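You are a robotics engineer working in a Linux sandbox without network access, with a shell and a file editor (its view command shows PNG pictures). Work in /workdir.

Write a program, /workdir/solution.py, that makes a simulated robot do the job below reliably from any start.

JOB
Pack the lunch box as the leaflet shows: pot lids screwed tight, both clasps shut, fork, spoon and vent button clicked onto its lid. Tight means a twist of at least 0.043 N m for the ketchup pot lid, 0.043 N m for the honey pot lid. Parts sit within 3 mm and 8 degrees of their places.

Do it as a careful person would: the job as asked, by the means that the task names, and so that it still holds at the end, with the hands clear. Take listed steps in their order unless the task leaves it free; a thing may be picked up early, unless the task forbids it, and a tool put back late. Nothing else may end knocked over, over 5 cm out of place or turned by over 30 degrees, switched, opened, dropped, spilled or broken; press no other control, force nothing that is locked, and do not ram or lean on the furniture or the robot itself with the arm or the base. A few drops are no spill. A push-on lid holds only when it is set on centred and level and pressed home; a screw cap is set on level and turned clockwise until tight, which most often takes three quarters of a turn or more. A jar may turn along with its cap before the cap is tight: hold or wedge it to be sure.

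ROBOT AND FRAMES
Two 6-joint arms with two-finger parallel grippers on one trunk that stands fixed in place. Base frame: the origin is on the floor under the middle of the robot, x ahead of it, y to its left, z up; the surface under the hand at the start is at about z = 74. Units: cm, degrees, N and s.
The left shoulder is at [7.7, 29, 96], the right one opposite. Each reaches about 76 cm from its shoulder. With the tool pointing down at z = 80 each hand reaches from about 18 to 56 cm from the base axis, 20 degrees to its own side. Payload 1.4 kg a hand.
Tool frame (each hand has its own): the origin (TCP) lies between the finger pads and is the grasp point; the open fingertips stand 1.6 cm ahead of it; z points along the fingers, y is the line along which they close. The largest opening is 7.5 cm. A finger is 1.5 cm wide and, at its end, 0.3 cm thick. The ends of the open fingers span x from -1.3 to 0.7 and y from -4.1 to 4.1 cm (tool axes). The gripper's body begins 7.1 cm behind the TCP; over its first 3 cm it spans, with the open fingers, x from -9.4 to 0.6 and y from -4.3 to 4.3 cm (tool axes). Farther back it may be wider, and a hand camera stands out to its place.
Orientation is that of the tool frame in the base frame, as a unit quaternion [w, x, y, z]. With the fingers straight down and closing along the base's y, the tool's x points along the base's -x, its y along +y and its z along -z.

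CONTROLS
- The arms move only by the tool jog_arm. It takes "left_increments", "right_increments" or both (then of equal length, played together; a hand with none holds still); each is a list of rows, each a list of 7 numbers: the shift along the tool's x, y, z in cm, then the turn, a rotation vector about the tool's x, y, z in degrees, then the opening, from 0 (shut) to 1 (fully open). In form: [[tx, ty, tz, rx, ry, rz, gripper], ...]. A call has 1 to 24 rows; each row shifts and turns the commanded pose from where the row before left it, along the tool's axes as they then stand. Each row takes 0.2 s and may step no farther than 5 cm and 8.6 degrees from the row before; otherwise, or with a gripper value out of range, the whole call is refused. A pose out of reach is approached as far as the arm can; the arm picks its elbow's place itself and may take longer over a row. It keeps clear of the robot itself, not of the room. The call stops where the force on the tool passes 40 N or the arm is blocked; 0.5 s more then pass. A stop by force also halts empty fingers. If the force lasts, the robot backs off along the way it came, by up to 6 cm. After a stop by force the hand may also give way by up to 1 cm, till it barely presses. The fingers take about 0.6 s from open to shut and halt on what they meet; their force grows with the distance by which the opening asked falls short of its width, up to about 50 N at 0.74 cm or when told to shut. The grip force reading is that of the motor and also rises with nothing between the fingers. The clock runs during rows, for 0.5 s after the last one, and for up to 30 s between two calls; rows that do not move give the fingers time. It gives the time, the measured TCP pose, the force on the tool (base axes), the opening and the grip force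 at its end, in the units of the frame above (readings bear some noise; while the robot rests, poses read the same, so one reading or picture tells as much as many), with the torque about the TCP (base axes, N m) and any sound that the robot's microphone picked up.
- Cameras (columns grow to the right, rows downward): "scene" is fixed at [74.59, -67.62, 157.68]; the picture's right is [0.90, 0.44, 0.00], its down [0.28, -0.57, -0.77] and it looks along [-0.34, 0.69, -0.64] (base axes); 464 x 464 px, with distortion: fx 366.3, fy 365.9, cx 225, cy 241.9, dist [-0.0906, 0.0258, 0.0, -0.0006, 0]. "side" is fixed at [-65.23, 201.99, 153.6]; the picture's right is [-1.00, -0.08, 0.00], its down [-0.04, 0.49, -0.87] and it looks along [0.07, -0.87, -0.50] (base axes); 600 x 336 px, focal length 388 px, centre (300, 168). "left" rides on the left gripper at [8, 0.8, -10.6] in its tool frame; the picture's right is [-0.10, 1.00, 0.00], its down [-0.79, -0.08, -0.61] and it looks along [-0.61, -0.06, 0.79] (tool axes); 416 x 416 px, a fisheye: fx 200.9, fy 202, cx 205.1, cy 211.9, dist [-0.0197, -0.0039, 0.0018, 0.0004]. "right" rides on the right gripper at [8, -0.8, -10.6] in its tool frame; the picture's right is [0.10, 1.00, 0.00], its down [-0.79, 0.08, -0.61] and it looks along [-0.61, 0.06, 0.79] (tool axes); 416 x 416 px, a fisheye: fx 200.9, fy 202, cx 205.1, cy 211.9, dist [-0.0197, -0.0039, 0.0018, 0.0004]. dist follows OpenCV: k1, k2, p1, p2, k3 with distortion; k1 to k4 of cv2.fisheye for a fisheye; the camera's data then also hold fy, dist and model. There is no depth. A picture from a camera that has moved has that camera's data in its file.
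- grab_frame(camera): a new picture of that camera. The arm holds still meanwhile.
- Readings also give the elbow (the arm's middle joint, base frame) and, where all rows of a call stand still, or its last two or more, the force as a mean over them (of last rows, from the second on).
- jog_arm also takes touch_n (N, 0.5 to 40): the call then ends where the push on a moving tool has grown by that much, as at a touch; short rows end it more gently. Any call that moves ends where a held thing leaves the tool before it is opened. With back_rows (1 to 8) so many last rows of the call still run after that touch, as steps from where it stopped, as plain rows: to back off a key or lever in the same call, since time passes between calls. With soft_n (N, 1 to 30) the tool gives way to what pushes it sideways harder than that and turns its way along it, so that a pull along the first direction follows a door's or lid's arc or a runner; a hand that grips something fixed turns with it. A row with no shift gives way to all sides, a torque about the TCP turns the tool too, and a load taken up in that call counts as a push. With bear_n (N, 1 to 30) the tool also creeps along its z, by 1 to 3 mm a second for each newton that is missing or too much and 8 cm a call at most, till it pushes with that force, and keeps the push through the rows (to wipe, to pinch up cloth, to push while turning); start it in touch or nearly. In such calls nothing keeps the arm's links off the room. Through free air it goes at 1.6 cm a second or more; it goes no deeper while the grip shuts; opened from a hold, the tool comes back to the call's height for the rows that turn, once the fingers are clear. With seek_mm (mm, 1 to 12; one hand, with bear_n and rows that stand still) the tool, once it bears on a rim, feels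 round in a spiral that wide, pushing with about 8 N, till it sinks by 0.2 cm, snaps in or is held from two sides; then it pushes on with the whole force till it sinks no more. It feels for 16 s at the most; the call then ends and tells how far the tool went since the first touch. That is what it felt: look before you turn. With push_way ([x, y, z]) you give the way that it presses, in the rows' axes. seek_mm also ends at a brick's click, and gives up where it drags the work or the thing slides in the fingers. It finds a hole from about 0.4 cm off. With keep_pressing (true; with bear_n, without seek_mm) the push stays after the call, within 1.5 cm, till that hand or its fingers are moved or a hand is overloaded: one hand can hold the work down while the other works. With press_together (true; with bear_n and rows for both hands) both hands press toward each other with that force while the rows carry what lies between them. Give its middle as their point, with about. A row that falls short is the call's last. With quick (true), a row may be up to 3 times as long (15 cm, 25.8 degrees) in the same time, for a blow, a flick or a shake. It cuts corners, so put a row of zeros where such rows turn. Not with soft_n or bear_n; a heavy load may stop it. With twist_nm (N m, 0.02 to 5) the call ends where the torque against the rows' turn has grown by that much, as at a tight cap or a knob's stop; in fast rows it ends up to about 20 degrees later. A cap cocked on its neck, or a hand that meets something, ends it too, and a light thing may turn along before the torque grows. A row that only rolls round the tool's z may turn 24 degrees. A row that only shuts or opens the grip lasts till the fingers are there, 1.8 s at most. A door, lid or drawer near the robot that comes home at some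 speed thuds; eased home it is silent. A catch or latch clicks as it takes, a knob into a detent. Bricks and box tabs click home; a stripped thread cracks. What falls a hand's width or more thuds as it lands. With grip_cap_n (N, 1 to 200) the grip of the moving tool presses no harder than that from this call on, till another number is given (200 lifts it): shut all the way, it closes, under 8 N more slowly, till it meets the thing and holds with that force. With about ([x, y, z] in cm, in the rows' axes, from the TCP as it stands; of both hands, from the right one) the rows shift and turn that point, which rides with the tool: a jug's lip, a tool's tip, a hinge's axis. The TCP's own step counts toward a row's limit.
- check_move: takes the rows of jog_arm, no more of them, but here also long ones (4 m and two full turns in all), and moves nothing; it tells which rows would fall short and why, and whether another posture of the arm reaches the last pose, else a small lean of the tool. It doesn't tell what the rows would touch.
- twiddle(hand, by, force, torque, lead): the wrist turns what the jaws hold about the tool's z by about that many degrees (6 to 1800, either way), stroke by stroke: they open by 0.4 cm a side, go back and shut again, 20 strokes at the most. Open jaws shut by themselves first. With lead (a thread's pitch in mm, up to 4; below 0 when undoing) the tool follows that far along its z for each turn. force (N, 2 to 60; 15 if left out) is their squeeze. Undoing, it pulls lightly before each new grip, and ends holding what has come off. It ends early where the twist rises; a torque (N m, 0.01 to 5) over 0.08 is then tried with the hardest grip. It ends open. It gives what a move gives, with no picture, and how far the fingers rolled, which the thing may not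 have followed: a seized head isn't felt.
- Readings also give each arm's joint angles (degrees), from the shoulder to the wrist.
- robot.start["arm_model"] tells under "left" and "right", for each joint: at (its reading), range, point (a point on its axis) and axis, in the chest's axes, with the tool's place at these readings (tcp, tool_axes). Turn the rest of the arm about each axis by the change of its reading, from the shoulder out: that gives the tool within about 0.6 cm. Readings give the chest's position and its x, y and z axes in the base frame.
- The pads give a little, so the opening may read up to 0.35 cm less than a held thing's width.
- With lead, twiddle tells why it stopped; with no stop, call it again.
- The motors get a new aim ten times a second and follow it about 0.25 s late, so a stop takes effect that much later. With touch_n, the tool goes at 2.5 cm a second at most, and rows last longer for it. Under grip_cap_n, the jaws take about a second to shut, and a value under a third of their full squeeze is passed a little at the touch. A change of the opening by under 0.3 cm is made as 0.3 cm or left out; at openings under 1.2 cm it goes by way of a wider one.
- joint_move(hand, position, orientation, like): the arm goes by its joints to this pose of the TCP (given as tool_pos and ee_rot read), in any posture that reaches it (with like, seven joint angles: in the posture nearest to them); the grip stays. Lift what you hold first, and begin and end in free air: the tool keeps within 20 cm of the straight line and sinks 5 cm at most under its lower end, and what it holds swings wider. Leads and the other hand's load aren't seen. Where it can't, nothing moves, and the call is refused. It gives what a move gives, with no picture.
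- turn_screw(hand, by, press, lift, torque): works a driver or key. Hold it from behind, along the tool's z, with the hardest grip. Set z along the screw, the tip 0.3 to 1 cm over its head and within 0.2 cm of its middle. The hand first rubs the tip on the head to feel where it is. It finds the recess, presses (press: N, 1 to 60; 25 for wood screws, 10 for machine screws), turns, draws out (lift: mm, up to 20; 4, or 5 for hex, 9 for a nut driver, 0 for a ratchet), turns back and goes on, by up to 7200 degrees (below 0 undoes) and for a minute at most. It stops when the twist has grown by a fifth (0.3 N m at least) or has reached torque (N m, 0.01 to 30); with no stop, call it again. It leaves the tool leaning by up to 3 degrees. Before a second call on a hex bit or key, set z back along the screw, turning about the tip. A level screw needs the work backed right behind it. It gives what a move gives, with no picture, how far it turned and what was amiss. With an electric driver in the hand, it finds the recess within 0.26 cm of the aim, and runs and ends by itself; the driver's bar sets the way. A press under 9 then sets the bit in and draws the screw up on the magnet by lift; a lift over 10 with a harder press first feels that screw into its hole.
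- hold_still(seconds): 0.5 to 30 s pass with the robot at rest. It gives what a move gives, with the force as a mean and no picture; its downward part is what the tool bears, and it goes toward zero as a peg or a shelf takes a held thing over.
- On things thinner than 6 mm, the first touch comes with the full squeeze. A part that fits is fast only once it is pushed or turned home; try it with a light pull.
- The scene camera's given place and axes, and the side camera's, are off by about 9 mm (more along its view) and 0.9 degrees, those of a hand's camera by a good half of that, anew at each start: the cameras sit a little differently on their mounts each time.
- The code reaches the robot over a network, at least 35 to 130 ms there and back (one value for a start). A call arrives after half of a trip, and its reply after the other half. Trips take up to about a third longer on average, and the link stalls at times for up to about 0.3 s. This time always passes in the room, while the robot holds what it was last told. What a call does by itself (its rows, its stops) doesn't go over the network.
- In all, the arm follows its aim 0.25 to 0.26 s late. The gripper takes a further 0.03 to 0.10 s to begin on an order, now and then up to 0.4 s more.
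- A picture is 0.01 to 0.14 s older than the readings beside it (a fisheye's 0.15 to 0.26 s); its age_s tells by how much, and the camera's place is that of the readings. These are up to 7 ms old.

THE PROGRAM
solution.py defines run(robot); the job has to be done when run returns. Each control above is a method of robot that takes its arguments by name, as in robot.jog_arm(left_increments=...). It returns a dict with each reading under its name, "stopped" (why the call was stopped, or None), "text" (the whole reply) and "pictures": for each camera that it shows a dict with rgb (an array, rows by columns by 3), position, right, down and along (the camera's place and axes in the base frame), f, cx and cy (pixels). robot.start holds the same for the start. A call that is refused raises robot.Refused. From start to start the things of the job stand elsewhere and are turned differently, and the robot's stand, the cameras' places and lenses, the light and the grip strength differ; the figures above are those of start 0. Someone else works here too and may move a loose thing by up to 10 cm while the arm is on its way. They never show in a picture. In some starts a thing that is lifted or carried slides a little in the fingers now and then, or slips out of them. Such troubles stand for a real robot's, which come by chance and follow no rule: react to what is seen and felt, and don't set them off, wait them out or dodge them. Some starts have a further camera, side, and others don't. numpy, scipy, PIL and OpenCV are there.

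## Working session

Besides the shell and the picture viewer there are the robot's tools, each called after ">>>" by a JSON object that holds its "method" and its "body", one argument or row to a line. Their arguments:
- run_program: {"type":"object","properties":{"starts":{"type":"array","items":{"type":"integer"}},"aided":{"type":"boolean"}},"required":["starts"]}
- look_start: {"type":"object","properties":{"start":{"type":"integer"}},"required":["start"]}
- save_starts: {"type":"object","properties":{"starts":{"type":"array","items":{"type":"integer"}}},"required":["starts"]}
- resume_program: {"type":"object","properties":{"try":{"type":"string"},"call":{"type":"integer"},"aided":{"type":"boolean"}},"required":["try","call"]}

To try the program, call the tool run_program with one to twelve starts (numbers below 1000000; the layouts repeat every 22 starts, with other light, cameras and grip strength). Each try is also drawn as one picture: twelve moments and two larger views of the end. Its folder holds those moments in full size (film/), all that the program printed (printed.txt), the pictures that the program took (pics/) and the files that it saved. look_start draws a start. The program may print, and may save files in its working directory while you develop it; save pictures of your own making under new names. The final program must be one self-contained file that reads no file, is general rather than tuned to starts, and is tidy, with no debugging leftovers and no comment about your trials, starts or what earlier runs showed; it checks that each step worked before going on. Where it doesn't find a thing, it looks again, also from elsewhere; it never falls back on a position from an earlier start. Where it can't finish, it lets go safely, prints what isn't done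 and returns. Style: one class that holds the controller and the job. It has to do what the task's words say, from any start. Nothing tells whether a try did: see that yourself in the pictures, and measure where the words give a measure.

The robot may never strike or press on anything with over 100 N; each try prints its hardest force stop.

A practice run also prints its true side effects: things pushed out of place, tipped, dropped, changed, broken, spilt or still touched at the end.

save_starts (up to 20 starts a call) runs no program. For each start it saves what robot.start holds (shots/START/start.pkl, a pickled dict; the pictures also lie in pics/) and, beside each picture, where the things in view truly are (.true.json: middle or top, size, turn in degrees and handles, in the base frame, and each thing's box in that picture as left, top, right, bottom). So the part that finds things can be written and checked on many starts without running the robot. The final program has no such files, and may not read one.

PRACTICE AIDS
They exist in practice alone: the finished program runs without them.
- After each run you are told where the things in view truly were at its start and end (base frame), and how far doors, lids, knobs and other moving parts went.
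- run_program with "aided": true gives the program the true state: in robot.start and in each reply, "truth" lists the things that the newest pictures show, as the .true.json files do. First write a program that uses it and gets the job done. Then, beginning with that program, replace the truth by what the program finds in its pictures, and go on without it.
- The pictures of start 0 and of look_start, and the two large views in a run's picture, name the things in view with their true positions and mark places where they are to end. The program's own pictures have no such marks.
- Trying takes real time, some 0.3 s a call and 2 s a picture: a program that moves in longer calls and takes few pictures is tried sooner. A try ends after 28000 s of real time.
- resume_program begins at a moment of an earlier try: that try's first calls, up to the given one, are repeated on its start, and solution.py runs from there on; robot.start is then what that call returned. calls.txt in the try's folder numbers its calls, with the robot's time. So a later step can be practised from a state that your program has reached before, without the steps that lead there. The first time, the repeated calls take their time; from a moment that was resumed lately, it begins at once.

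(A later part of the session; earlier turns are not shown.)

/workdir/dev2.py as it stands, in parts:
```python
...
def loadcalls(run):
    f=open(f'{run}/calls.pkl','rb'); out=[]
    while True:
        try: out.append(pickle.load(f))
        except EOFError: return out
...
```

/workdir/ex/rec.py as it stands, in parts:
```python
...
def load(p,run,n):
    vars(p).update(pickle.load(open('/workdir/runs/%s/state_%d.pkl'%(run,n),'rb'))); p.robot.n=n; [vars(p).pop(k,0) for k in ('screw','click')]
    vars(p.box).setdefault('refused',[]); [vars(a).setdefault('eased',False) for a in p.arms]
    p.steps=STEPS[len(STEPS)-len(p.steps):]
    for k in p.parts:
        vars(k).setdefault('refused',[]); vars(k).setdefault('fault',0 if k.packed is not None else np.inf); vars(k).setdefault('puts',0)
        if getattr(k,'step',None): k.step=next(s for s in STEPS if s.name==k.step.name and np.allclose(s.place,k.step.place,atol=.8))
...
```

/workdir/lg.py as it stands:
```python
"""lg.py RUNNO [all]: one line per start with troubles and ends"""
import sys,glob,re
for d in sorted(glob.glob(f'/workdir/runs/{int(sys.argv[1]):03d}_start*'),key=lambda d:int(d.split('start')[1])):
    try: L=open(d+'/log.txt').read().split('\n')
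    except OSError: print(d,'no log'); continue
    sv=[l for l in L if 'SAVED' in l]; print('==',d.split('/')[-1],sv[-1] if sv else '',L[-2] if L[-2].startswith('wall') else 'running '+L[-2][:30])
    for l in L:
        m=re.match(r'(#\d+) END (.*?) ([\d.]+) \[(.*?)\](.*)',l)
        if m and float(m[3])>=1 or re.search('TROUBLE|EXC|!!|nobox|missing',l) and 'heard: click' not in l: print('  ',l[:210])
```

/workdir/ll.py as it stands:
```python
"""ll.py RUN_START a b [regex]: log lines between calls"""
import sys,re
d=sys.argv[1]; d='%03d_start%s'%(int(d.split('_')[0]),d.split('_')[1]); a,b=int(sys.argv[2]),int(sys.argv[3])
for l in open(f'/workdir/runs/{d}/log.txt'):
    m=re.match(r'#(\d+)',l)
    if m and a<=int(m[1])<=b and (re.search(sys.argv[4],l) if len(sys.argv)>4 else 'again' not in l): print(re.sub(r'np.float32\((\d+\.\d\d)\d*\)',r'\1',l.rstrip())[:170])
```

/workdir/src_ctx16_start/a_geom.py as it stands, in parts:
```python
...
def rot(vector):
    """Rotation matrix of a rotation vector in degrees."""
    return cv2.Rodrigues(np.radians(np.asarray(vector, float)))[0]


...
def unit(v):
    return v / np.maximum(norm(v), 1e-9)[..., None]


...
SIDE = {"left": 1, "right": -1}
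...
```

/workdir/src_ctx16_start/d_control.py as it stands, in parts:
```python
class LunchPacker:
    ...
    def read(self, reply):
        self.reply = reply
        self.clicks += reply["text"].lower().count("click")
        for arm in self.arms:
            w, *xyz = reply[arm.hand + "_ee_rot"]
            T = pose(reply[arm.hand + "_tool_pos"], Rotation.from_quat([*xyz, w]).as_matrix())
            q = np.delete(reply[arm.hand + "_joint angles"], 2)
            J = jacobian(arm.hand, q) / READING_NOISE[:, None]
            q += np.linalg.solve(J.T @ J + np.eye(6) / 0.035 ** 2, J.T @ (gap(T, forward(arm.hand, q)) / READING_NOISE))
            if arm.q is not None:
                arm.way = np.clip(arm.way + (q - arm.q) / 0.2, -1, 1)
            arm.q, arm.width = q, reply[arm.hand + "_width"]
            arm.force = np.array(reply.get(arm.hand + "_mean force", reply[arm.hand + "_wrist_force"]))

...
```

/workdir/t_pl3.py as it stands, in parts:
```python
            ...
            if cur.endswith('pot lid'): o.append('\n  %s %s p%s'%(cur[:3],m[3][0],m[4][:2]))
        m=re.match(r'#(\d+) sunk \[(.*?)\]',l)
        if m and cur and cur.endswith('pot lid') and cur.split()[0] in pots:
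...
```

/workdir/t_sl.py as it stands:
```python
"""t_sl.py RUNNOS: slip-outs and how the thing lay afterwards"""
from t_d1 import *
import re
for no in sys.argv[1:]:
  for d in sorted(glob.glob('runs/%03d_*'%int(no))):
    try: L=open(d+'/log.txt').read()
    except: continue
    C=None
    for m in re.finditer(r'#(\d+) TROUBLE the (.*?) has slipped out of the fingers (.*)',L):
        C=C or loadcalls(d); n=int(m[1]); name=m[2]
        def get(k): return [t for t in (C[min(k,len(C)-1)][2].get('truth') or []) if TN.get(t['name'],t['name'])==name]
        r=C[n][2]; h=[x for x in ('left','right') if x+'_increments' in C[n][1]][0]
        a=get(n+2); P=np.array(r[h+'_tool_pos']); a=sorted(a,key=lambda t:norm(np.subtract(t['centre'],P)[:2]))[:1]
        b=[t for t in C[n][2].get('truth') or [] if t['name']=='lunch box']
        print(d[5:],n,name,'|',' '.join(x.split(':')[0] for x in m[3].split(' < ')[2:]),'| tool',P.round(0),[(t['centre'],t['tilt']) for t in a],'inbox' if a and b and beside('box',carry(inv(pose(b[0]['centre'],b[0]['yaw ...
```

```bash
cd /workdir; python t_fin.py 57 2>/dev/null | cut -c1-260; python t_end.py 57 v 2>/dev/null | cut -c1-170; grep -h "^wall" runs/057*/log.txt | tr '\n' ';'
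```

```text
057_start54 n 822 t 1247 trbl 0 | The lunch box is packed. | bread [ .2  -.13 -.04] -1/0 ; vent ? ; spoon?
057_start55 n 981 t 1503 trbl 2 | The lunch box is packed. | vent ?
057_start56 n 1001 t 1449 trbl 2 | The lunch box is packed. | bread [ .08  .24 -.04] 1/0 ; cheese [-.03 -.3  -.  ] 0/0
057_start57 n 966 t 1493 trbl 1 | The lunch box is packed. | bread [ .15 -.17 -.04] 0/0 ; vent ?
057_start58 n 810 t 1295 trbl 0 | The lunch box is packed. | tomato [-.21  .11  .  ] 0/0
057_start59 n 1095 t 1641 trbl 2 | The lunch box is packed. | cheese [-.03 -.23 -.  ] 0/0 ; vent ? ; spoon?
057_start60 n 1107 t 1620 trbl 2 | The lunch box is packed. | vent ? ; spoon?
057_start61 n 955 t 1561 trbl 2 | The lunch box is packed. | bread [ .09 -.2  -.06] 1/0 ; vent ? ; spoon?
057_start62 n 2573 t 3506 trbl 12 | Not done: honey pot lid, ketchup pot lid, box lid, | honey pot [-.03 -.17  .3 ] 0/90 ; honey pot lid [-25.   -18.85  -3.3 ] 0/12 ; ketchup pot lid [-31.92 -12.75  -2.9 ] 0/0 ; box lid [-35.47 -15.87  -5.37] -67/4 ; vent ? ; 
057_start63 n 925 t 1460 trbl 2 | The lunch box is packed. | 
divider         n=21 true mean [-0.   -0.03  0.  ] sd [0.05 0.08 0.  ] max 0.17 | est err mean [-0.    0.   -0.01] sd [0.04 0.1  0.1 ]
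      63#237 est [-0.02 -0.11  0.28  0.55 -0.4   0.07] true [-0.05  0.16  0.  ] [0. 0.]
ice pack        n=10 true mean [ 0.02 -0.02  0.  ] sd [0.06 0.12 0.  ] max 0.23 | est err mean [-0.03  0.03  0.13] sd [0.05 0.06 0.05]
      62#666 est [-0.04 -0.14  0.22  0.4   0.09 -0.51] true [ 0.02 -0.23  0.  ] [0. 0.]
bread           n=20 true mean [ 0.07 -0.02 -0.03] sd [0.09 0.12 0.01] max 0.26 | est err mean [0.   0.03 0.12] sd [0.05 0.06 0.06]
      54#300 est [ 0.19 -0.02  0.07 -1.46 -0.25 -0.11] true [ 0.2  -0.03 -0.02] [0. 0.]
      54#337 est [ 0.15  0.1   0.09 -1.86 -1.92  1.17] true [ 0.2   0.07 -0.04] [1. 0.]
      56#295 est [ 0.09  0.21  0.08 -1.78  0.89  1.51] true [ 0.17  0.2  -0.02] [1. 0.]
      58#272 est [ 0.16  0.02  0.09 -0.77  0.11  0.86] true [ 0.24  0.11 -0.02] [-179.    0.]
      62#691 est [ 0.02 -0.17  0.09  0.02  1.28  0.68] true [ 0.02 -0.23 -0.02] [-179.    0.]
purple cup      n=10 true mean [-0.01 -0.06  0.  ] sd [0.06 0.09 0.  ] max 0.21 | est err mean [0.   0.02 0.1 ] sd [0.03 0.03 0.02]
      56#371 est [ 0.03 -0.2   0.07  0.35  0.95  0.84] true [ 0.01 -0.21  0.  ] [-28.   0.]
      59#478 est [ 0.03 -0.14  0.08  0.2   0.32 -1.72] true [-0.03 -0.2   0.  ] [-31.   0.]
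pink cup        n=10 true mean [ 0.01 -0.09  0.  ] sd [0.07 0.08 0.  ] max 0.24 | est err mean [0.01 0.02 0.11] sd [0.05 0.04 0.04]
      55#491 est [ 0.04 -0.17  0.14  0.7  -0.39  0.41] true [-0.06 -0.2   0.  ] [-45.   0.]
      56#417 est [ 0.1  -0.08  0.05  0.78 -0.07  0.1 ] true [ 0.15 -0.19  0.  ] [-46.   0.]
      59#507 est [ 0.08 -0.14  0.11  0.38 -0.53  1.38] true [ 0.04 -0.2   0.  ] [123.   0.]
cheese          n=10 true mean [ 0.02 -0.08  0.  ] sd [0.09 0.11 0.  ] max 0.30 | est err mean [0.   0.01 0.08] sd [0.04 0.05 0.04]
      56#506 est [ 0.09 -0.21  0.04 -0.63 -0.77 -0.32] true [ 0.11 -0.25  0.  ] [27.  0.]
      59#560 est [-0.02 -0.22  0.09  0.1  -0.71 -1.47] true [-0.03 -0.3   0.  ] [14.  0.]
tomato          n=10 true mean [ 0.02 -0.04  0.  ] sd [0.07 0.09 0.  ] max 0.20 | est err mean [-0.   -0.    0.04] sd [0.05 0.05 0.06]
      55#565 est [ 0.09 -0.19  0.08 -0.39  0.2   0.66] true [ 0.04 -0.2   0.  ] [105.   0.]
      61#614 est [ 0.08  0.14  0.08 -0.84 -0.64 -0.26] true [0.06 0.07 0.  ] [ 42. 180.]
honey pot       n=10 true mean [-0.   -0.06 -0.03] sd [0.03 0.04 0.09] max 0.14 | est err mean [-0.01  0.06  0.05] sd [0.04 0.05 0.12]
      62#963 est [0.05 0.14 0.01 4.14 0.15 0.65] true [ 0.03 -0.03 -0.3 ] [172.  91.]
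ketchup pot     n=10 true mean [-0.01 -0.04  0.  ] sd [0.05 0.07 0.  ] max 0.21 | est err mean [0.01 0.03 0.09] sd [0.05 0.06 0.06]
      56#641 est [ 0.02 -0.05  0.01  3.55  0.52 -1.12] true [ 0.05 -0.2   0.  ] [22.  0.]
honey pot lid   n=9 true mean [-0.04 -0.02  0.  ] sd [0.08 0.07 0.  ] max 0.15 | est err mean [ 0.03 -0.    0.12] sd [0.05 0.07 0.05]
ketchup pot lid n=9 true mean [-0.02 -0.03  0.  ] sd [0.04 0.06 0.  ] max 0.11 | est err mean [-0.01  0.03  0.12] sd [0.03 0.08 0.03]
box lid         n=9 true mean [-0.02 -0.04  0.05] sd [0.07 0.06 0.  ] max 0.14 | est err mean [ 0.01  0.02 -0.06] sd [0.07 0.08 0.05]
fork            n=9 true mean [-0.03 -0.06 -0.05] sd [0.07 0.06 0.  ] max 0.18 | est err mean [0.03 0.04 0.12] sd [0.07 0.06 0.07]
spoon           n=5 true mean [-0.07 -0.05 -0.05] sd [0.08 0.04 0.  ] max 0.19 | est err mean [0.04 0.02 0.02] sd [0.09 0.03 0.05]
vent button     n=3 true mean [-0.03 -0.01 -0.05] sd [0.04 0.06 0.  ] max 0.12 | est err mean [0.05 0.01 0.07] sd [0.05 0.05 0.03]
wall 1828 cpu 86 mem 269;wall 2157 cpu 87 mem 269;wall 2160 cpu 82 mem 269;wall 2167 cpu 88 mem 269;wall 1938 cpu 77 mem 269;wall 2402 cpu 93 mem 269;wall 2484 cpu 104 mem 421;wall 2202 cpu 99 mem 271;wall 5511 cpu 158 mem 268;wall 2136 cpu 86 mem 269;
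```

```bash
cd /workdir && python lg.py 57 2>/dev/null | cut -c1-200 | head -70
```

```text
== 057_start54 #820 SAVED end wall 1828 cpu 86 mem 269
== 057_start55 #978 SAVED end wall 2157 cpu 87 mem 269
   #390 TROUBLE the fingers missed the pink cup pick:1814 < fetch:1908 < put:1932 < pack:1923 < attempt:2223
   #597 !! [] stopped in row 4 (right hand): the held thing left the tool; the commanded pose is now the measured one
   #597 TROUBLE the ketchup pot has slipped out of the fingers lose:931 < send:911 < go:976 < lift:1826 < fetch:1909
== 057_start56 #999 SAVED end wall 2160 cpu 82 mem 269
   #422 TROUBLE the cheese is out of reach allowed_plan:1770 < approach:1776 < pick:1794 < fetch:1908 < put:1932
   #585 TROUBLE the ketchup pot is out of reach allowed_plan:1770 < approach:1776 < pick:1794 < fetch:1908 < put:1932
== 057_start57 #963 SAVED end wall 2167 cpu 88 mem 269
   #223 nobox (np.float32(0.15926434), np.float32(54.786934))
   #244 nobox (np.float32(0.1764772), np.float32(60.002247))
   #244 END divider 1.67 [-.07 .01 -.10 .62 -1.14 6.67] [3.86 .03 .40 7.00 .00] [-3.98 -.11 .40 .00 .00]
   #642 TROUBLE the honey pot lid is not where it was locate:1689 < approach:1785 < pick:1794 < fetch:1908 < put:1932
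== 057_start58 #808 SAVED end wall 1938 cpu 77 mem 269
   #470 !! [] stopped in row 3 (right hand): the held thing left the tool; the commanded pose is now the measured one
== 057_start59 #1093 SAVED end wall 2402 cpu 93 mem 269
   #328 !! [] stopped in row 24 (right hand): the held thing left the tool; the commanded pose is now the measured one
   #328 TROUBLE the bread has slipped out of the fingers lose:931 < send:911 < go:976 < glide:981 < travel:1667
   #377 missing bread [40.6 9.07 81.6]
   #576 !! [] stopped in row 4 (right hand): the held thing left the tool; the commanded pose is now the measured one
   #576 TROUBLE the tomato has slipped out of the fingers lose:931 < send:911 < go:976 < glide:981 < travel:1667
   #819 nobox (np.float32(0.2664023), np.float32(55.145275))
   #1023 END spoon 1.29 [0.36 -.06 .01 -1.06 -.18 .25]
== 057_start60 #1104 SAVED end wall 2484 cpu 104 mem 421
   #149 TROUBLE the box's way is no longer clear bring_box:1891 < pack:1921 < attempt:2223
   #581 TROUBLE the ketchup pot is not where it was locate:1689 < approach:1785 < pick:1794 < fetch:1908 < put:1932
   #913 END spoon 1.12 [0.05 -.07 .30 -2.56 3.06 1.57]
   #947 END spoon 1.36 [0.08 -.06 .35 -3.13 2.41 2.66]
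   #1002 END spoon 1.26 [0.10 -.07 .28 -.39 3.51 7.56]
== 057_start61 #953 SAVED end wall 2202 cpu 99 mem 271
   #256 !! [] stopped in row 2 (right hand): the held thing left the tool; the commanded pose is now the measured one
   #258 TROUBLE the fingers missed the ice pack pick:1814 < set_aside:1859 < fetch:1907 < put:1932 < pack:1923
   #492 !! [] stopped in row 13 (right hand): the held thing left the tool; the commanded pose is now the measured one
   #492 TROUBLE the cheese has slipped out of the fingers lose:931 < send:911 < go:976 < glide:981 < travel:1667
== 057_start62 #2556 SAVED honey pot lid wall 5511 cpu 158 mem 268
   #184 TROUBLE the box's way is no longer clear bring_box:1891 < pack:1921 < attempt:2223
   #215 TROUBLE the box's way is no longer clear bring_box:1891 < pack:1921 < attempt:2223
   #290 TROUBLE the box's way is no longer clear bring_box:1891 < pack:1921 < attempt:2223
   #365 TROUBLE the box's way is no longer clear bring_box:1891 < pack:1921 < attempt:2223
   #440 TROUBLE the box's way is no longer clear bring_box:1891 < pack:1921 < attempt:2223
   #884 !! [] stopped in row 4 (left hand): the held thing left the tool; the commanded pose is now the measured one
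   #884 TROUBLE the honey pot has slipped out of the fingers lose:931 < send:911 < go:976 < glide:981 < travel:1667
   #1193 TROUBLE the honey pot lid does not go into its place insert:2060 < screw:2069 < put:1938 < pack:1923 < attempt:2223
   #1477 TROUBLE the honey pot lid does not go into its place insert:2060 < screw:2069 < put:1938 < pack:1923 < attempt:2223
   #1732 TROUBLE the honey pot lid does not go into its place insert:2060 < screw:2069 < put:1938 < pack:1923 < attempt:2223
   #2008 TROUBLE the honey pot lid does not go into its place insert:2060 < screw:2069 < put:1938 < pack:1923 < attempt:2223
   #2295 TROUBLE the honey pot lid does not go into its place insert:2060 < screw:2069 < put:1938 < pack:1923 < attempt:2223
   #2556 TROUBLE the honey pot lid does not go into its place insert:2060 < screw:2069 < put:1938 < pack:1923 < attempt:2223
== 057_start63 #922 SAVED end wall 2136 cpu 86 mem 269
   #189 TROUBLE the box's way is no longer clear bring_box:1891 < pack:1921 < attempt:2223
   #655 TROUBLE the fingers missed the ketchup pot lid pick:1814 < fetch:1908 < put:1932 < pack:1923 < attempt:2223
```

```bash
cd /workdir && python ll.py 57_60 870 1060 'PLAN|picked|measure|aligned|sunk|press|put|END|TROUB|!!' 2>/dev/null | cut -c1-130 | head -50; python ll.py 57_59 990 1023 'PLAN|picked|measure|aligned|sunk|press|put|END|TROUB|!!' 2>/dev/null | cut -c1-130
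```

```text
#871 picked [-.06 .02 .04 .01 -.06 -.12] 1.22 31.60
#874 measure spoon [0.01 -.01 -.06 .97 .65 .14] 0.99 0.18
#879 measure spoon [0.02 -.02 -.00 1.36 -.02 .32] 0.99 0.27
#880 aligned [-.07 .16 1.18 1.87 .89 -.10]
#884 sunk [0.01 -.13 .36 .37 .45 -.10]
#885 press [-.50 .02 -.97 .14 1.65 -.05] [1.70 1.16 28.9]
#894 measure spoon [-.03 -.01 .03 1.02 -1.15 -.02] 0.99 0.24
#902 aligned [-.00 .04 .88 1.62 1.60 -.11]
#906 sunk [0.12 -.04 .37 .60 .75 -.08]
#907 press [-.49 -.04 -1.06 -.07 1.29 .03] [2.28 3.13 31.7]
#908 put [0.09 -.14 .22 .44 .79 -.09] 94.83 1.50
#913 END spoon 1.12 [0.05 -.07 .30 -2.56 3.06 1.57]
#913 PLAN spoon right 0.42 0.00 1.42
#927 picked [0.02 -.13 -.12 -.13 .04 -.16] 1.25 27.50
#930 measure spoon [0.06 -.00 -.19 .50 -2.31 .36] 1.00 0.25
#935 measure spoon [0.00 -.00 -.02 .50 .29 -.11] 1.00 0.30
#936 aligned [0.04 -.04 .71 1.02 .17 .08]
#940 sunk [0.16 -.11 .32 .31 -.55 .01]
#941 press [-.52 .01 -1.04 .02 1.50 -.05] [-.34 -.38 29.6]
#942 put [0.10 -.14 .24 .13 -.45 .03] 96.78 1.50
#947 END spoon 1.36 [0.08 -.06 .35 -3.13 2.41 2.66]
#947 PLAN spoon right 0.44 0.00 1.37
#961 picked [-.06 -.05 -.12 .44 -.05 -.19] 1.25 27.20
#964 measure spoon [0.05 .01 -.14 1.13 -.36 .18] 0.95 0.28
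#974 measure spoon [0.02 -.02 .03 1.30 -.96 -.34] 0.92 0.43
#979 aligned [0.00 -.06 .64 1.78 1.19 .09]
#983 sunk [0.22 -.09 .11 1.19 .32 .18]
#989 measure spoon [-.03 -.01 -.00 .48 -.29 .52] 0.95 0.26
#991 aligned [-.06 .16 1.24 1.42 .83 .06]
#995 sunk [0.08 -.14 .37 -.14 .32 -.02]
#996 press [-.42 .01 -.98 .37 1.17 .05] [1.40 2.41 28.1]
#997 put [0.05 -.21 .15 -.08 .46 .05] 94.71 1.50
#1002 END spoon 1.26 [0.10 -.07 .28 -.39 3.51 7.56]
#1002 PLAN spoon right 0.51 0.00 1.27
#1007 picked [-.05 .05 -.04 -.07 -.13 -.14] 1.25 27.50
#1010 measure spoon [0.06 -.01 -.12 1.21 -.48 -.22] 0.94 0.24
#1017 measure spoon [0.00 -.01 -.00 .91 -.11 .21] 0.94 0.25
#1024 aligned [-.02 .11 1.02 1.57 .14 .10]
#1028 sunk [0.19 -.16 .25 .43 -.68 .09]
#1033 measure spoon [0.02 -.00 -.03 .64 .51 .28] 0.93 0.25
#1034 aligned [-.05 .15 1.12 1.21 -.02 -.12]
#1038 sunk [0.05 -.07 .14 -.07 -.40 -.15]
#1039 press [-.37 .07 -.76 .18 .99 -.02] [0.51 1.23 28.4]
#1040 put [0.02 -.11 .08 -.25 -.33 -.16] 94.10 1.50
#1045 END spoon 0.50 [0.00 .01 .16 .59 .01 .52]
#1045 PLAN fork right 0.60 0.00 1.48
#1052 picked [-.16 .07 .03 .23 .39 -.18] 1.22 28.00
#1055 measure fork [-.04 .01 .16 -.25 -1.06 .41] 0.91 0.37
#1058 measure fork [0.00 .01 -.01 -.93 .20 .00] 0.94 0.30
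#1059 aligned [-.04 .09 1.21 -.64 -.09 -.11]
#993 aligned [-.09 .07 1.21 1.50 .63 -.06]
#997 sunk [-.04 .01 .49 .89 -.44 -.09]
#1008 measure spoon [-.00 .00 -.02 -.17 .52 -.01] 0.97 0.25
#1012 aligned [0.05 -.01 .57 .76 -1.71 -.13]
#1016 sunk [0.42 -.07 .07 .48 -2.25 -.13]
#1017 press [-.30 -.44 -1.09 -1.55 .53 .24] [-2.15 -1.63 27.3]
#1018 put [0.42 -.11 -.02 .75 -2.64 .03] 70.40 1.50
#1023 END spoon 1.29 [0.36 -.06 .01 -1.06 -.18 .25]
#1023 PLAN spoon left 0.24 0.00 1.50
```

```bash
cd /workdir && python t_sl.py 50 52 53 54 56 57 2>/dev/null | cut -c1-170 | tail -40
```

```text
050_start14 366 pink cup | nudge sink lay | tool [46.  2. 80.] [([46.7, 2.3, 76.5], 0)] inbox
050_start14 721 honey pot | go glide travel | tool [44. -7. 86.] [([44.1, -7.3, 76.9], 0)] inbox
050_start15 387 bread | go lift fetch | tool [ 38. -41.  80.] [([37.7, -41.6, 75.6], 32)] 
050_start15 447 bread | send go lift | tool [ 37. -43.  80.] [([37.9, -42.4, 75.8], 90)] 
050_start18 421 pink cup | nudge sink lay | tool [46. -3. 80.] [([46.1, -2.9, 76.5], 0)] inbox
052_start0 132 tomato | go glide travel | tool [28. -4. 82.] [([29.8, -6.1, 76.2], 64)] 
052_start1 183 cheese | go glide travel | tool [35. -8. 84.] [([35.6, -9.5, 75.8], 0)] 
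053_start33 667 honey pot lid | screw put pack | tool [ 36. -13.  80.] [([33.6, -10.9, 77.5], 81)] inbox
053_start33 802 honey pot lid | go lift fetch | tool [ 35. -14.  83.] [([33.1, -13.4, 77.6], 69)] inbox
053_start34 648 ketchup pot | go glide travel | tool [ 46. -10.  86.] [([43.7, -20.6, 76.5], 180)] 
054_start41 272 ice pack | go lift fetch | tool [ 47. -24.  80.] [([47.0, -23.7, 75.5], 0)] 
054_start41 410 bread | go lift fetch | tool [ 31. -30.  80.] [([30.7, -30.4, 75.3], 19)] 
057_start55 597 ketchup pot | go lift fetch | tool [ 38. -23.  82.] [([37.6, -23.4, 76.5], 0)] 
057_start59 328 bread | go glide travel | tool [41.  9. 84.] [([40.5, 8.9, 77.4], 0)] inbox
057_start59 576 tomato | go glide travel | tool [ 44. -20.  85.] [([44.3, -22.8, 76.2], 0)] 
057_start61 492 cheese | go glide travel | tool [ 45. -14.  86.] [([46.5, -20.1, 75.8], 0)] 
057_start62 884 honey pot | go glide travel | tool [34. 14. 86.] [([33.4, 12.6, 76.9], 90)] 
```

```bash
cd /workdir && cat vv.py | head -30; python ll.py 57_60 1040 1110 'inspect|measure|END' 2>/dev/null | cut -c1-120; python - <<'E' 2>/dev/null
import pickle
f=open('runs/057_start60/calls.pkl','rb'); n=-1; last=None
while True:
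    try: name,k,r=pickle.load(f)
    except EOFError: break
    n+=1
    for t in r.get('truth') or []:
        if 'spoon' in t['name']:
            s=str((t['centre'],t['foot_top_z'],t['yaw'],t['tilt']))
            if s!=last and n>900: print(n,s)
            last=s
E
```

```text
"""vv.py RUN n.. : views noted at these call numbers, with the models drawn"""
from dev2 import *
run=sys.argv[1]; want=[int(a) for a in sys.argv[2:] if a.isdigit()]; Z_=[float(a[1:]) for a in sys.argv[2:] if a[0]=='z']; f=open(f'runs/{run}/views.pkl','rb'); ims=[]
while True:
    try: d=pickle.load(f)
    except EOFError: break
    if d['n'] not in want: continue
    d['pic']['rgb']=cv2.imdecode(d['pic']['rgb'],1); v=make_view(d['pic'],d['T'],d['gains']); v.blockers=[(b,d['tool']) for b in gripper(round(d['width'],1))]
    it=[(KINDS[d['part'][0]].bodies,d['part'][1])] if d['part'] else []
    if Z_: im=zoom(v,carry(d['part'][1],.5*Z),Z_[0],items=it if 'raw' not in sys.argv else [],n=400)
    else: im=cv2.resize(draw(v,it+[([BOX_SHELL],d['things'][0][1])],2),(500,500),interpolation=cv2.INTER_AREA)
    ims.append(label(im,d['line'][:28]))
sheet(ims,min(len(ims),4 if Z_ else 3))
#1045 inspect spoon [0.00 .02 .16 .59 .01 .52] 0.95 0.34 (0.87, 372.11)
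#1045 inspect spoon [0.00 .02 .16 .59 .01 .52] 0.95 0.34 (0.84, 404.37)
#1045 END spoon 0.50 [0.00 .01 .16 .59 .01 .52]
#1055 measure fork [-.04 .01 .16 -.25 -1.06 .41] 0.91 0.37
#1058 measure fork [0.00 .01 -.01 -.93 .20 .00] 0.94 0.30
#1071 measure fork [0.02 .00 -.05 .10 .81 .22] 0.92 0.33
#1083 measure fork [0.00 -.01 -.02 .19 -.09 -.03] 0.94 0.32
#1104 inspect fork [0.05 .00 .13 .55 .03 .20] 0.87 0.30 (0.87, 397.67)
#1104 inspect fork [0.05 .00 .13 .55 .03 .20] 0.87 0.30 (0.76, 373.36)
#1104 END fork 0.34 [0.05 -.00 .13 .55 .03 .20] [0.04 4.44 6.20 1.00 .00]
```

```bash
cd /workdir && grep -h '!!' runs/0[345]*/log.txt | grep -i "block\|force" | sed 's/#[0-9]* //; s/row [0-9]*/row N/' | cut -c1-130 | sort | uniq -c | sort -rn | head -8; grep -h " press " runs/05[4-7]*/log.txt | sed 's/.* \([-0-9.]*\)\]$/\1/' | sort -n | awk '{a[NR]=$1} END{for(i=1;i<=NR;i+=6) printf "%s ",a[i]; print a[NR]}'; python - <<'E' 2>/dev/null
import pickle,glob,numpy as np
for d in sorted(glob.glob('runs/03[235]*')):
  try: f=open(d+'/calls.pkl','rb')
  except: continue
  n=-1
  while True:
    try: name,k,r=pickle.load(f)
    except EOFError: break
    n+=1
    if 'blocked' in str(r.get('stopped')): print(d,n,r['stopped'][:200],r['left_wrist_force'],r['right_wrist_force'])
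E
python ll.py 57_62 120 470 'GOAL|TROUB|PLAN|locate|box at|found' 2>/dev/null | cut -c1-110 | grep -v "^#.* found" | head -50
```

```text
      5 !! [] stopped in row N (right hand): the force on the tool passed its limit at 40 N (the readings are from after the
      2 !! [] stopped in row N (left hand): the force on the tool passed its limit at 40 N (the readings are from after the 
      1 !! [] stopped in row N (left hand): the arm was blocked; the commanded pose is now the measured one
19.3 20.6 21.1 21.7 22.7 25.9 27.0 27.4 27.6 27.7 28.0 28.1 28.3 28.5 28.8 28.9 29.3 29.6 30.8 31.7
runs/032_start3 198 stopped in row 3 (left hand): the arm was blocked; the commanded pose is now the measured one [1.4, -1.5, 4.9] [1.1, -0.2, 0.1]
#120 locate purple cup [0.04 .03 -.04 .01 .31 -1.70] 0.34 0.94 0.39
#120 PLAN pink cup left 0.13 0.00 1.50
#123 locate pink cup [0.13 -.00 -.10 .11 .11 -1.36] 0.05 0.91 0.36
#139 locate pink cup [0.11 -.06 -.04 .25 .65 .61] 0.05 0.97 0.36
#139 PLAN ketchup pot left 0.09 0.00 1.50
#141 locate ketchup pot [-.09 .03 -.11 -.30 .07 -.68] 0.17 0.81 0.32
#156 locate ketchup pot [-.02 -.05 -.00 .06 -.10 3.45] 0.10 0.87 0.29
#156 PLAN tomato right 0.01 0.00 1.50
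#159 locate tomato [-.10 .00 .12 .00 -.02 .11] 0.00 1.00 0.20
#176 locate tomato [0.02 .01 .07 -.01 -.07 -.27] 0.00 1.00 0.14
#176 PLAN box left 0.90 14.00 1.50
#184 TROUBLE the box's way is no longer clear bring_box:1891 < pack:1921 < attempt:2223
#187 GOAL [40.0 -2.00] -114.00
#187 PLAN purple cup right 0.03 0.00 1.50
#189 locate purple cup [0.09 -.03 -.02 -.01 -.23 -.30] 0.33 0.93 0.39
#205 locate purple cup [0.05 .05 .14 .09 -.23 2.83] 0.26 0.86 0.34
#205 PLAN box left 0.94 14.00 1.50
#215 TROUBLE the box's way is no longer clear bring_box:1891 < pack:1921 < attempt:2223
#264 GOAL [40.0 -2.00] -114.00
#264 PLAN purple cup right 0.03 0.00 1.50
#266 locate purple cup [-.07 .03 .10 .38 -.25 -.06] 0.33 0.93 0.39
#282 locate purple cup [0.05 .09 .10 .12 .24 1.43] 0.41 0.92 0.34
#282 PLAN box left 0.96 14.00 1.50
#290 TROUBLE the box's way is no longer clear bring_box:1891 < pack:1921 < attempt:2223
#339 GOAL [40.0 -2.00] -114.00
#339 PLAN purple cup right 0.03 0.00 1.50
#341 locate purple cup [0.04 .08 .05 .14 -.28 .40] 0.25 0.92 0.34
#357 locate purple cup [-.02 .06 -.00 .21 .37 .51] 0.38 0.87 0.37
#357 PLAN box left 0.95 14.00 1.50
#365 TROUBLE the box's way is no longer clear bring_box:1891 < pack:1921 < attempt:2223
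#414 GOAL [40.0 -2.00] -114.00
#414 PLAN purple cup right 0.03 0.00 1.50
#416 locate purple cup [-.07 .07 .12 .53 -.41 -.15] 0.32 0.93 0.35
#432 locate purple cup [-.02 .06 -.05 .40 .14 -1.48] 0.42 0.95 0.41
#432 PLAN box left 0.95 14.00 1.50
#440 TROUBLE the box's way is no longer clear bring_box:1891 < pack:1921 < attempt:2223
```

```bash
cd /workdir && for n in "purple cup" "pink cup" cheese; do echo $n; python t_l2.py "$n" 57 2>/dev/null | cut -c1-220; done; for n in bread tomato "ice pack"; do python t_l2.py "$n" 57 2>/dev/null | tail -1; done; cat t_l2.py
```

```text
purple cup
057_54 r. bel [.03 .   .31] true [-.04 -.  ] z2.0 rel [-.04 -.1 ] end [-.04 -.1 ] tx [ . -1.]
057_55 r. bel [-.01  .04  .24] true [ .06 -.1 ] z1.9 rel [ .06 -.1 ] end [ .06 -.1 ] tx [-. -1.]
057_56 r. bel [ .05 -.08  .09] true [ .01 -.21] z1.8 rel [ .01 -.21] end [ .01 -.21] tx [-. -1.]
057_57 r28 bel [ .01 -.01  .31] true [-.03 -.05] z2.0 rel [-.03 -.05] end [-.03 -.05] tx [ . -1.]
057_58 r7. bel [-.02  .03  .25] true [ .06 -.07] z2.0 rel [ .06 -.07] end [ .06 -.07] tx [-. -1.]
057_59 r. bel [.05 .03 .35] true [-.04 -.1 ] z2.2 rel [-.03 -.2 ] end [-.03 -.2 ] tx [-.1 -1. ]
057_60 r. bel [-.    .06  .36] true [.07 .07] z2.0 rel [.07 .07] end [.07 .07] tx [ . -1.]
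057_61 r7. bel [-.07 -.05  .41] true [-.04  .03] z2.1 rel [-.04  .03] end [-.04  .03] tx [-.  1.]
057_62 r. bel [-.08  .02  .4 ] true [-.06  .02] z2.1 rel [-.15 -.02] end [-.15 -.02] tx [ . -1.]
057_63 r7. bel [-.01 -.07  .13] true [-.    .02] z1.7 rel [-.    .02] end [-.    .02] tx [ .1 -1. ]
tool axes: true-believed, release shift, rise shift [ 0.06 -0.    0.    0.    0.    0.  ] [0.07 0.06 0.04 0.03 0.   0.  ]
pink cup
057_54 r7. bel [ .04 -.02  .32] true [.04 .  ] z2.0 rel [.14 .  ] end [.14 .  ] tx [ . -1.]
057_55 r7. bel [-.   -.07  .21] true [-.06 -.1 ] z1.9 rel [-.06 -.1 ] end [-.06 -.2 ] tx [-. -1.]
057_56 r7. bel [-.01 -.08  .44] true [ .05 -.15] z2.1 rel [ .15 -.19] end [ .15 -.19] tx [-. -1.]
057_57 r14 bel [.   .01 .39] true [ .02 -.05] z2.0 rel [ .02 -.05] end [ .02 -.05] tx [ . -1.]
057_58 l14 bel [.02 .05 .03] true [.17 .07] z1.7 rel [.17 .07] end [-.01 -.07] tx [-.1 -1. ]
057_59 r14 bel [ .03 -.05  .33] true [ .04 -.1 ] z2.0 rel [ .04 -.1 ] end [ .04 -.2 ] tx [-.1 -1. ]
057_60 r7. bel [-.04 -.03  .24] true [-.07 -.07] z1.9 rel [-.07 -.07] end [-.07 -.07] tx [ . -1.]
057_61 r. bel [-.02 -.06  .23] true [-.05 -.01] z1.9 rel [-.05 -.01] end [-.05 -.01] tx [-.  1.]
057_62 l14 bel [-.07 -.03  .11] true [-.03 -.05] z1.8 rel [-.03 -.05] end [-.03 -.05] tx [ . -1.]
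057_63 l7. bel [-.01  .03 -.04] true [.04 .08] z1.7 rel [.04 .08] end [ .   -.02] tx [ . -1.]
tool axes: true-believed, release shift, rise shift [0.03 0.02 0.   0.   0.   0.  ] [0.04 0.05 0.01 0.04 0.06 0.05]
cheese
057_54 l7. bel [-.05 -.05  .95] true [-.04 -.  ] z2.7 rel [-.04 -.  ] end [-.04 -.  ] tx [-.9 -.3]
057_55 r. bel [ .02 -.08  .91] true [ .06 -.1 ] z2.6 rel [ .06 -.1 ] end [ .06 -.1 ] tx [ .7 -.7]
057_56 r. bel [ .1  -.05  1.13] true [ .11 -.25] z3.0 rel [ .11 -.25] end [ .11 -.25] tx [ .2 -1. ]
057_57 l. bel [ .01 -.05  .86] true [ .06 -.07] z2.6 rel [ .06 -.07] end [ .06 -.07] tx [-.7 -.7]
057_58 l21 bel [-.08 -.04  .81] true [-.13  .02] z2.6 rel [-.13  .02] end [-.13  .02] tx [-.9 -.4]
057_59 r7. bel [-.06 -.05  .69] true [-.03 -.2 ] z2.5 rel [-.03 -.3 ] end [-.03 -.3 ] tx [ .7 -.8]
057_60 r7. bel [.02 .01 .99] true [ .03 -.02] z2.8 rel [-.01 -.12] end [-.01 -.12] tx [ .3 -1. ]
057_61 r. bel [-.06 -.01  1.06] true [-.06 -.07] z2.9 rel [.05 .01] end [.05 .01] tx [-1.  -.3]
057_62 r. bel [.03 .03 .88] true [-.06  .02] z2.7 rel [-.06  .02] end [-.06  .02] tx [1.  .3]
057_63 l7. bel [-.09  .02  .97] true [ .09 -.02] z2.6 rel [ .18 -.06] end [ .18 -.06] tx [-.9 -.5]
tool axes: true-believed, release shift, rise shift [0.02 0.   0.   0.   0.   0.  ] [0.09 0.06 0.06 0.04 0.   0.  ]
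tool axes: true-believed, release shift, rise shift [0.04 0.02 0.   0.01 0.   0.  ] [0.11 0.05 0.07 0.05 0.01 0.03]
tool axes: true-believed, release shift, rise shift [ 0.07 -0.03  0.    0.    0.    0.  ] [0.11 0.07 0.04 0.05 0.04 0.02]
tool axes: true-believed, release shift, rise shift [-0.03  0.    0.    0.    0.    0.  ] [0.09 0.06 0.06 0.03 0.   0.  ]
"""t_l2.py RUNNOS name: at 'put': believed error, true before and after release and rise (box frame), tool x heading"""
from t_d1 import *
import re,collections
vec=lambda s:np.array([float(x) for x in s.split()])
name=sys.argv[1]; P=[s.place[:3,3] for s in STEPS if s.name==name][0]; A=[]
for no in sys.argv[2:]:
  for d in sorted(glob.glob('runs/%03d_*'%int(no))):
    C=loadcalls(d); cur=None
    for l in open(d+'/log.txt'):
        m=re.match(r'#(\d+) PLAN (.*) (left|right) \S+ (\S+)',l)
        if m: cur=m[2]; pit=m[3][0]+m[4][:2]; h=m[3]
        m=re.match(r'#(\d+) put \[(.*?)\]',l)
        if m and cur==name:
            n=int(m[1]); a=vec(m[2])
            t=[sorted(tlocal(C[min(k,len(C)-1)][2].get('truth',[]),cur),key=lambda t:norm(t[:2]-P[:2])-t[2]*(norm(t[:2]-P[:2])<2))[:1] for k in (n,n+1,n+3)]
            if not all(t): continue
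            r=C[n][2]; w,*xyz=r[h+'_ee_rot']; R=Rotation.from_quat([*xyz,w]).as_matrix(); by=[t['yaw'] for t in r['truth'] if t['name']=='lunch box'][0]
            tx=rot(-by*Z)@R[:,0]; tx=tx[:2]/norm(tx[:2]); M=np.array([tx,[-tx[1],tx[0]]])
            A.append(np.r_[M@(t[0][0][:2]-P[:2]-a[:2]),M@(t[1][0][:2]-t[0][0][:2]),M@(t[2][0][:2]-t[1][0][:2])])
            print((d[5:].replace('_start','_')+' '+pit+' bel %s true %s z%.1f rel %s end %s tx %s'%(a[:3],(t[0][0][:2]-P[:2]).round(2),t[0][0][2],(t[1][0][:2]-P[:2]).round(2),(t[2][0][:2]-P[:2]).round(2),tx.round(1))).replace('0.','.'))
A=np.array(A); print('tool axes: true-believed, release shift, rise shift',np.median(A,0),A.std(0))
```

```bash
cd /workdir && python vv.py 057_start60 913 1002 1045 z7 raw 2>/dev/null; python ll.py 57_60 1058 1104 'aligned|sunk|press|put' 2>/dev/null | cut -c1-100
```

```text
#1059 aligned [-.04 .09 1.21 -.64 -.09 -.11]
#1063 sunk [0.00 -.06 .46 -1.59 -.30 -.13]
#1074 aligned [-.02 .09 1.22 .98 -.49 -.12]
#1078 sunk [0.03 -.09 .46 -.16 -.72 -.18]
#1093 aligned [-.01 .12 1.42 1.19 -.21 -.13]
#1097 sunk [0.07 -.05 .14 -.10 -.26 -.05]
#1098 press [-.60 .02 -1.16 .03 1.68 -.01] [0.78 1.09 27.4]
#1099 put [0.03 -.15 -.01 -.31 -.13 -.10] 68.00 1.50
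```

View /workdir/v/a.png

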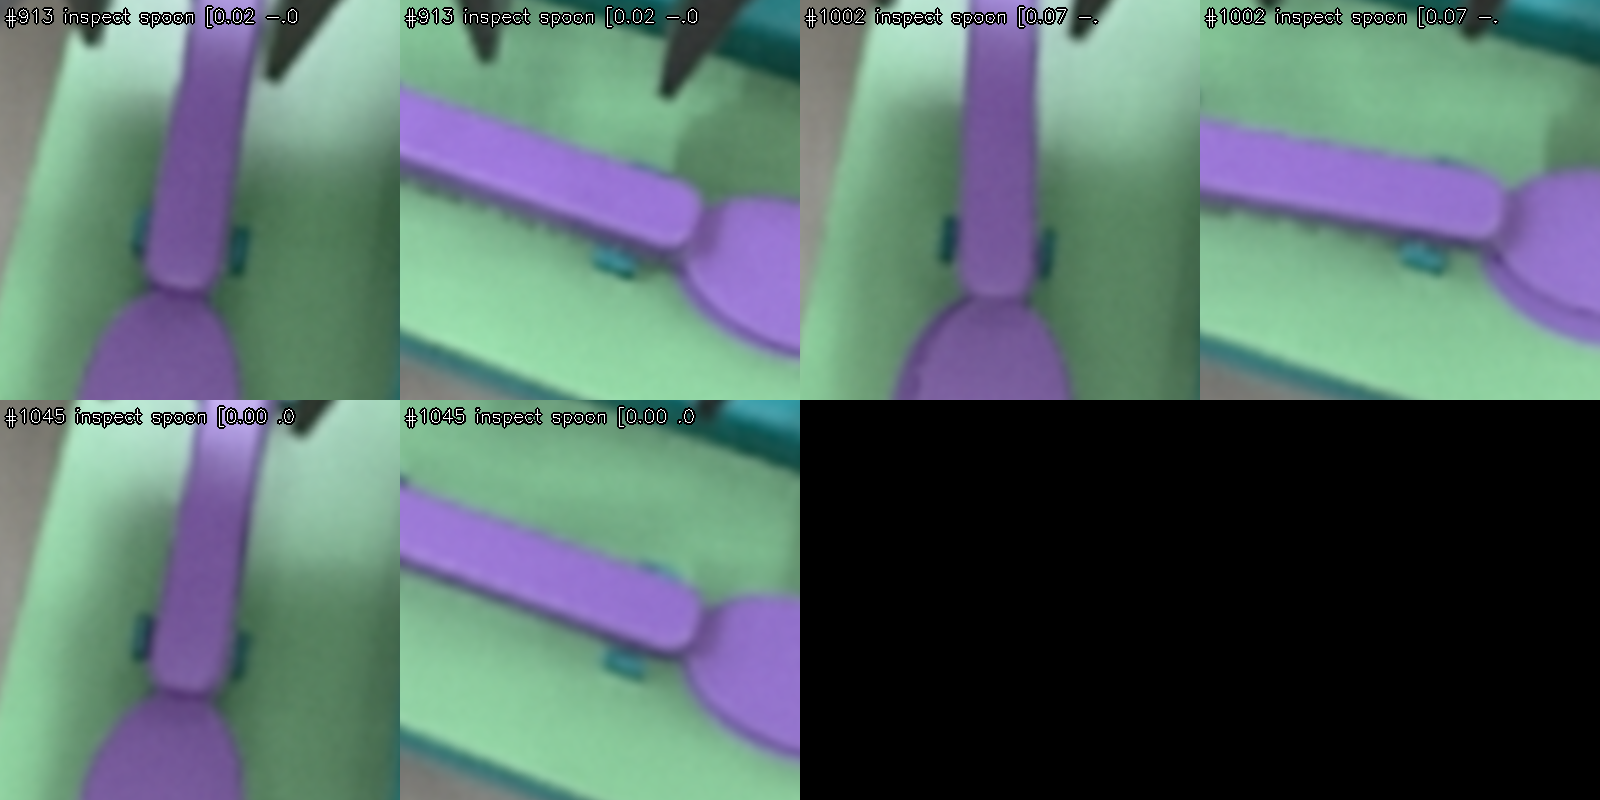

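```bash
cd /workdir && cat > t_su.py <<'E'
"""t_su.py RUNNOS: believed error at 'sunk' along the arm's radial/tangential direction, by kind and outcome"""
from t_d1 import *
import re,collections
vec=lambda s:np.array([float(x) for x in s.split()])
out=collections.defaultdict(list)
for no in sys.argv[1:]:
  for d in sorted(glob.glob('runs/%03d_*'%int(no))):
    if d.endswith('057_start62'): continue
    C=loadcalls(d); cur=None; L=open(d+'/log.txt').read().split('\n'); by=None; k=0
    for i,l in enumerate(L):
        m=re.match(r'#(\d+) PLAN (.*) (left|right) \S+ (\S+)',l)
        if m: cur=m[2]; h=m[3]; k=0
        m=re.match(r'#(\d+) sunk \[(.*?)\]',l)
        if m:
            r=C[int(m[1])][2]; a=vec(m[2]); b=[t['yaw'] for t in r.get('truth',[]) if t['name']=='lunch box']
            by=b[0] if b else by
            if by is None: continue
            rad=unit(np.array(r[h+'_tool_pos'])*(1,1,0)-(6,30*SIDE[h],0)); w=rot(by*Z)@a[:3]
            ok=not re.match(r'#\d+ (measure|slid|aligned)',L[i+1]); k+=1
            if k<=2: out[cur.replace('honey ','').replace('ketchup ','').replace('fork','spoon'),ok].append((w@rad,np.cross(rad,w)[2],a[2]))
for k,v in sorted(out.items()):
    v=np.array(v); print(k,len(v),'radial,tang,z mean',v.mean(0).round(2),'sd',v.std(0).round(2))
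E
python t_su.py 54 56 57 2>/dev/null
```

```text
('box lid', False) 6 radial,tang,z mean [-0.11  0.05  0.24] sd [0.2  0.04 0.1 ]
('box lid', True) 29 radial,tang,z mean [-0.07  0.    0.05] sd [0.08 0.04 0.05]
('pot', True) 50 radial,tang,z mean [-0.06  0.01  0.01] sd [0.08 0.03 0.08]
('pot lid', False) 7 radial,tang,z mean [-0.06 -0.    0.43] sd [0.11 0.03 0.07]
('pot lid', True) 49 radial,tang,z mean [-0.1   0.01  0.03] sd [0.07 0.04 0.07]
('spoon', False) 23 radial,tang,z mean [-0.07 -0.02  0.48] sd [0.11 0.06 0.14]
('spoon', True) 52 radial,tang,z mean [-0.09 -0.01  0.22] sd [0.07 0.05 0.07]
('vent button', False) 1 radial,tang,z mean [-0.36 -0.07  0.82] sd [0. 0. 0.]
('vent button', True) 26 radial,tang,z mean [-0.08  0.    0.07] sd [0.07 0.04 0.09]
```

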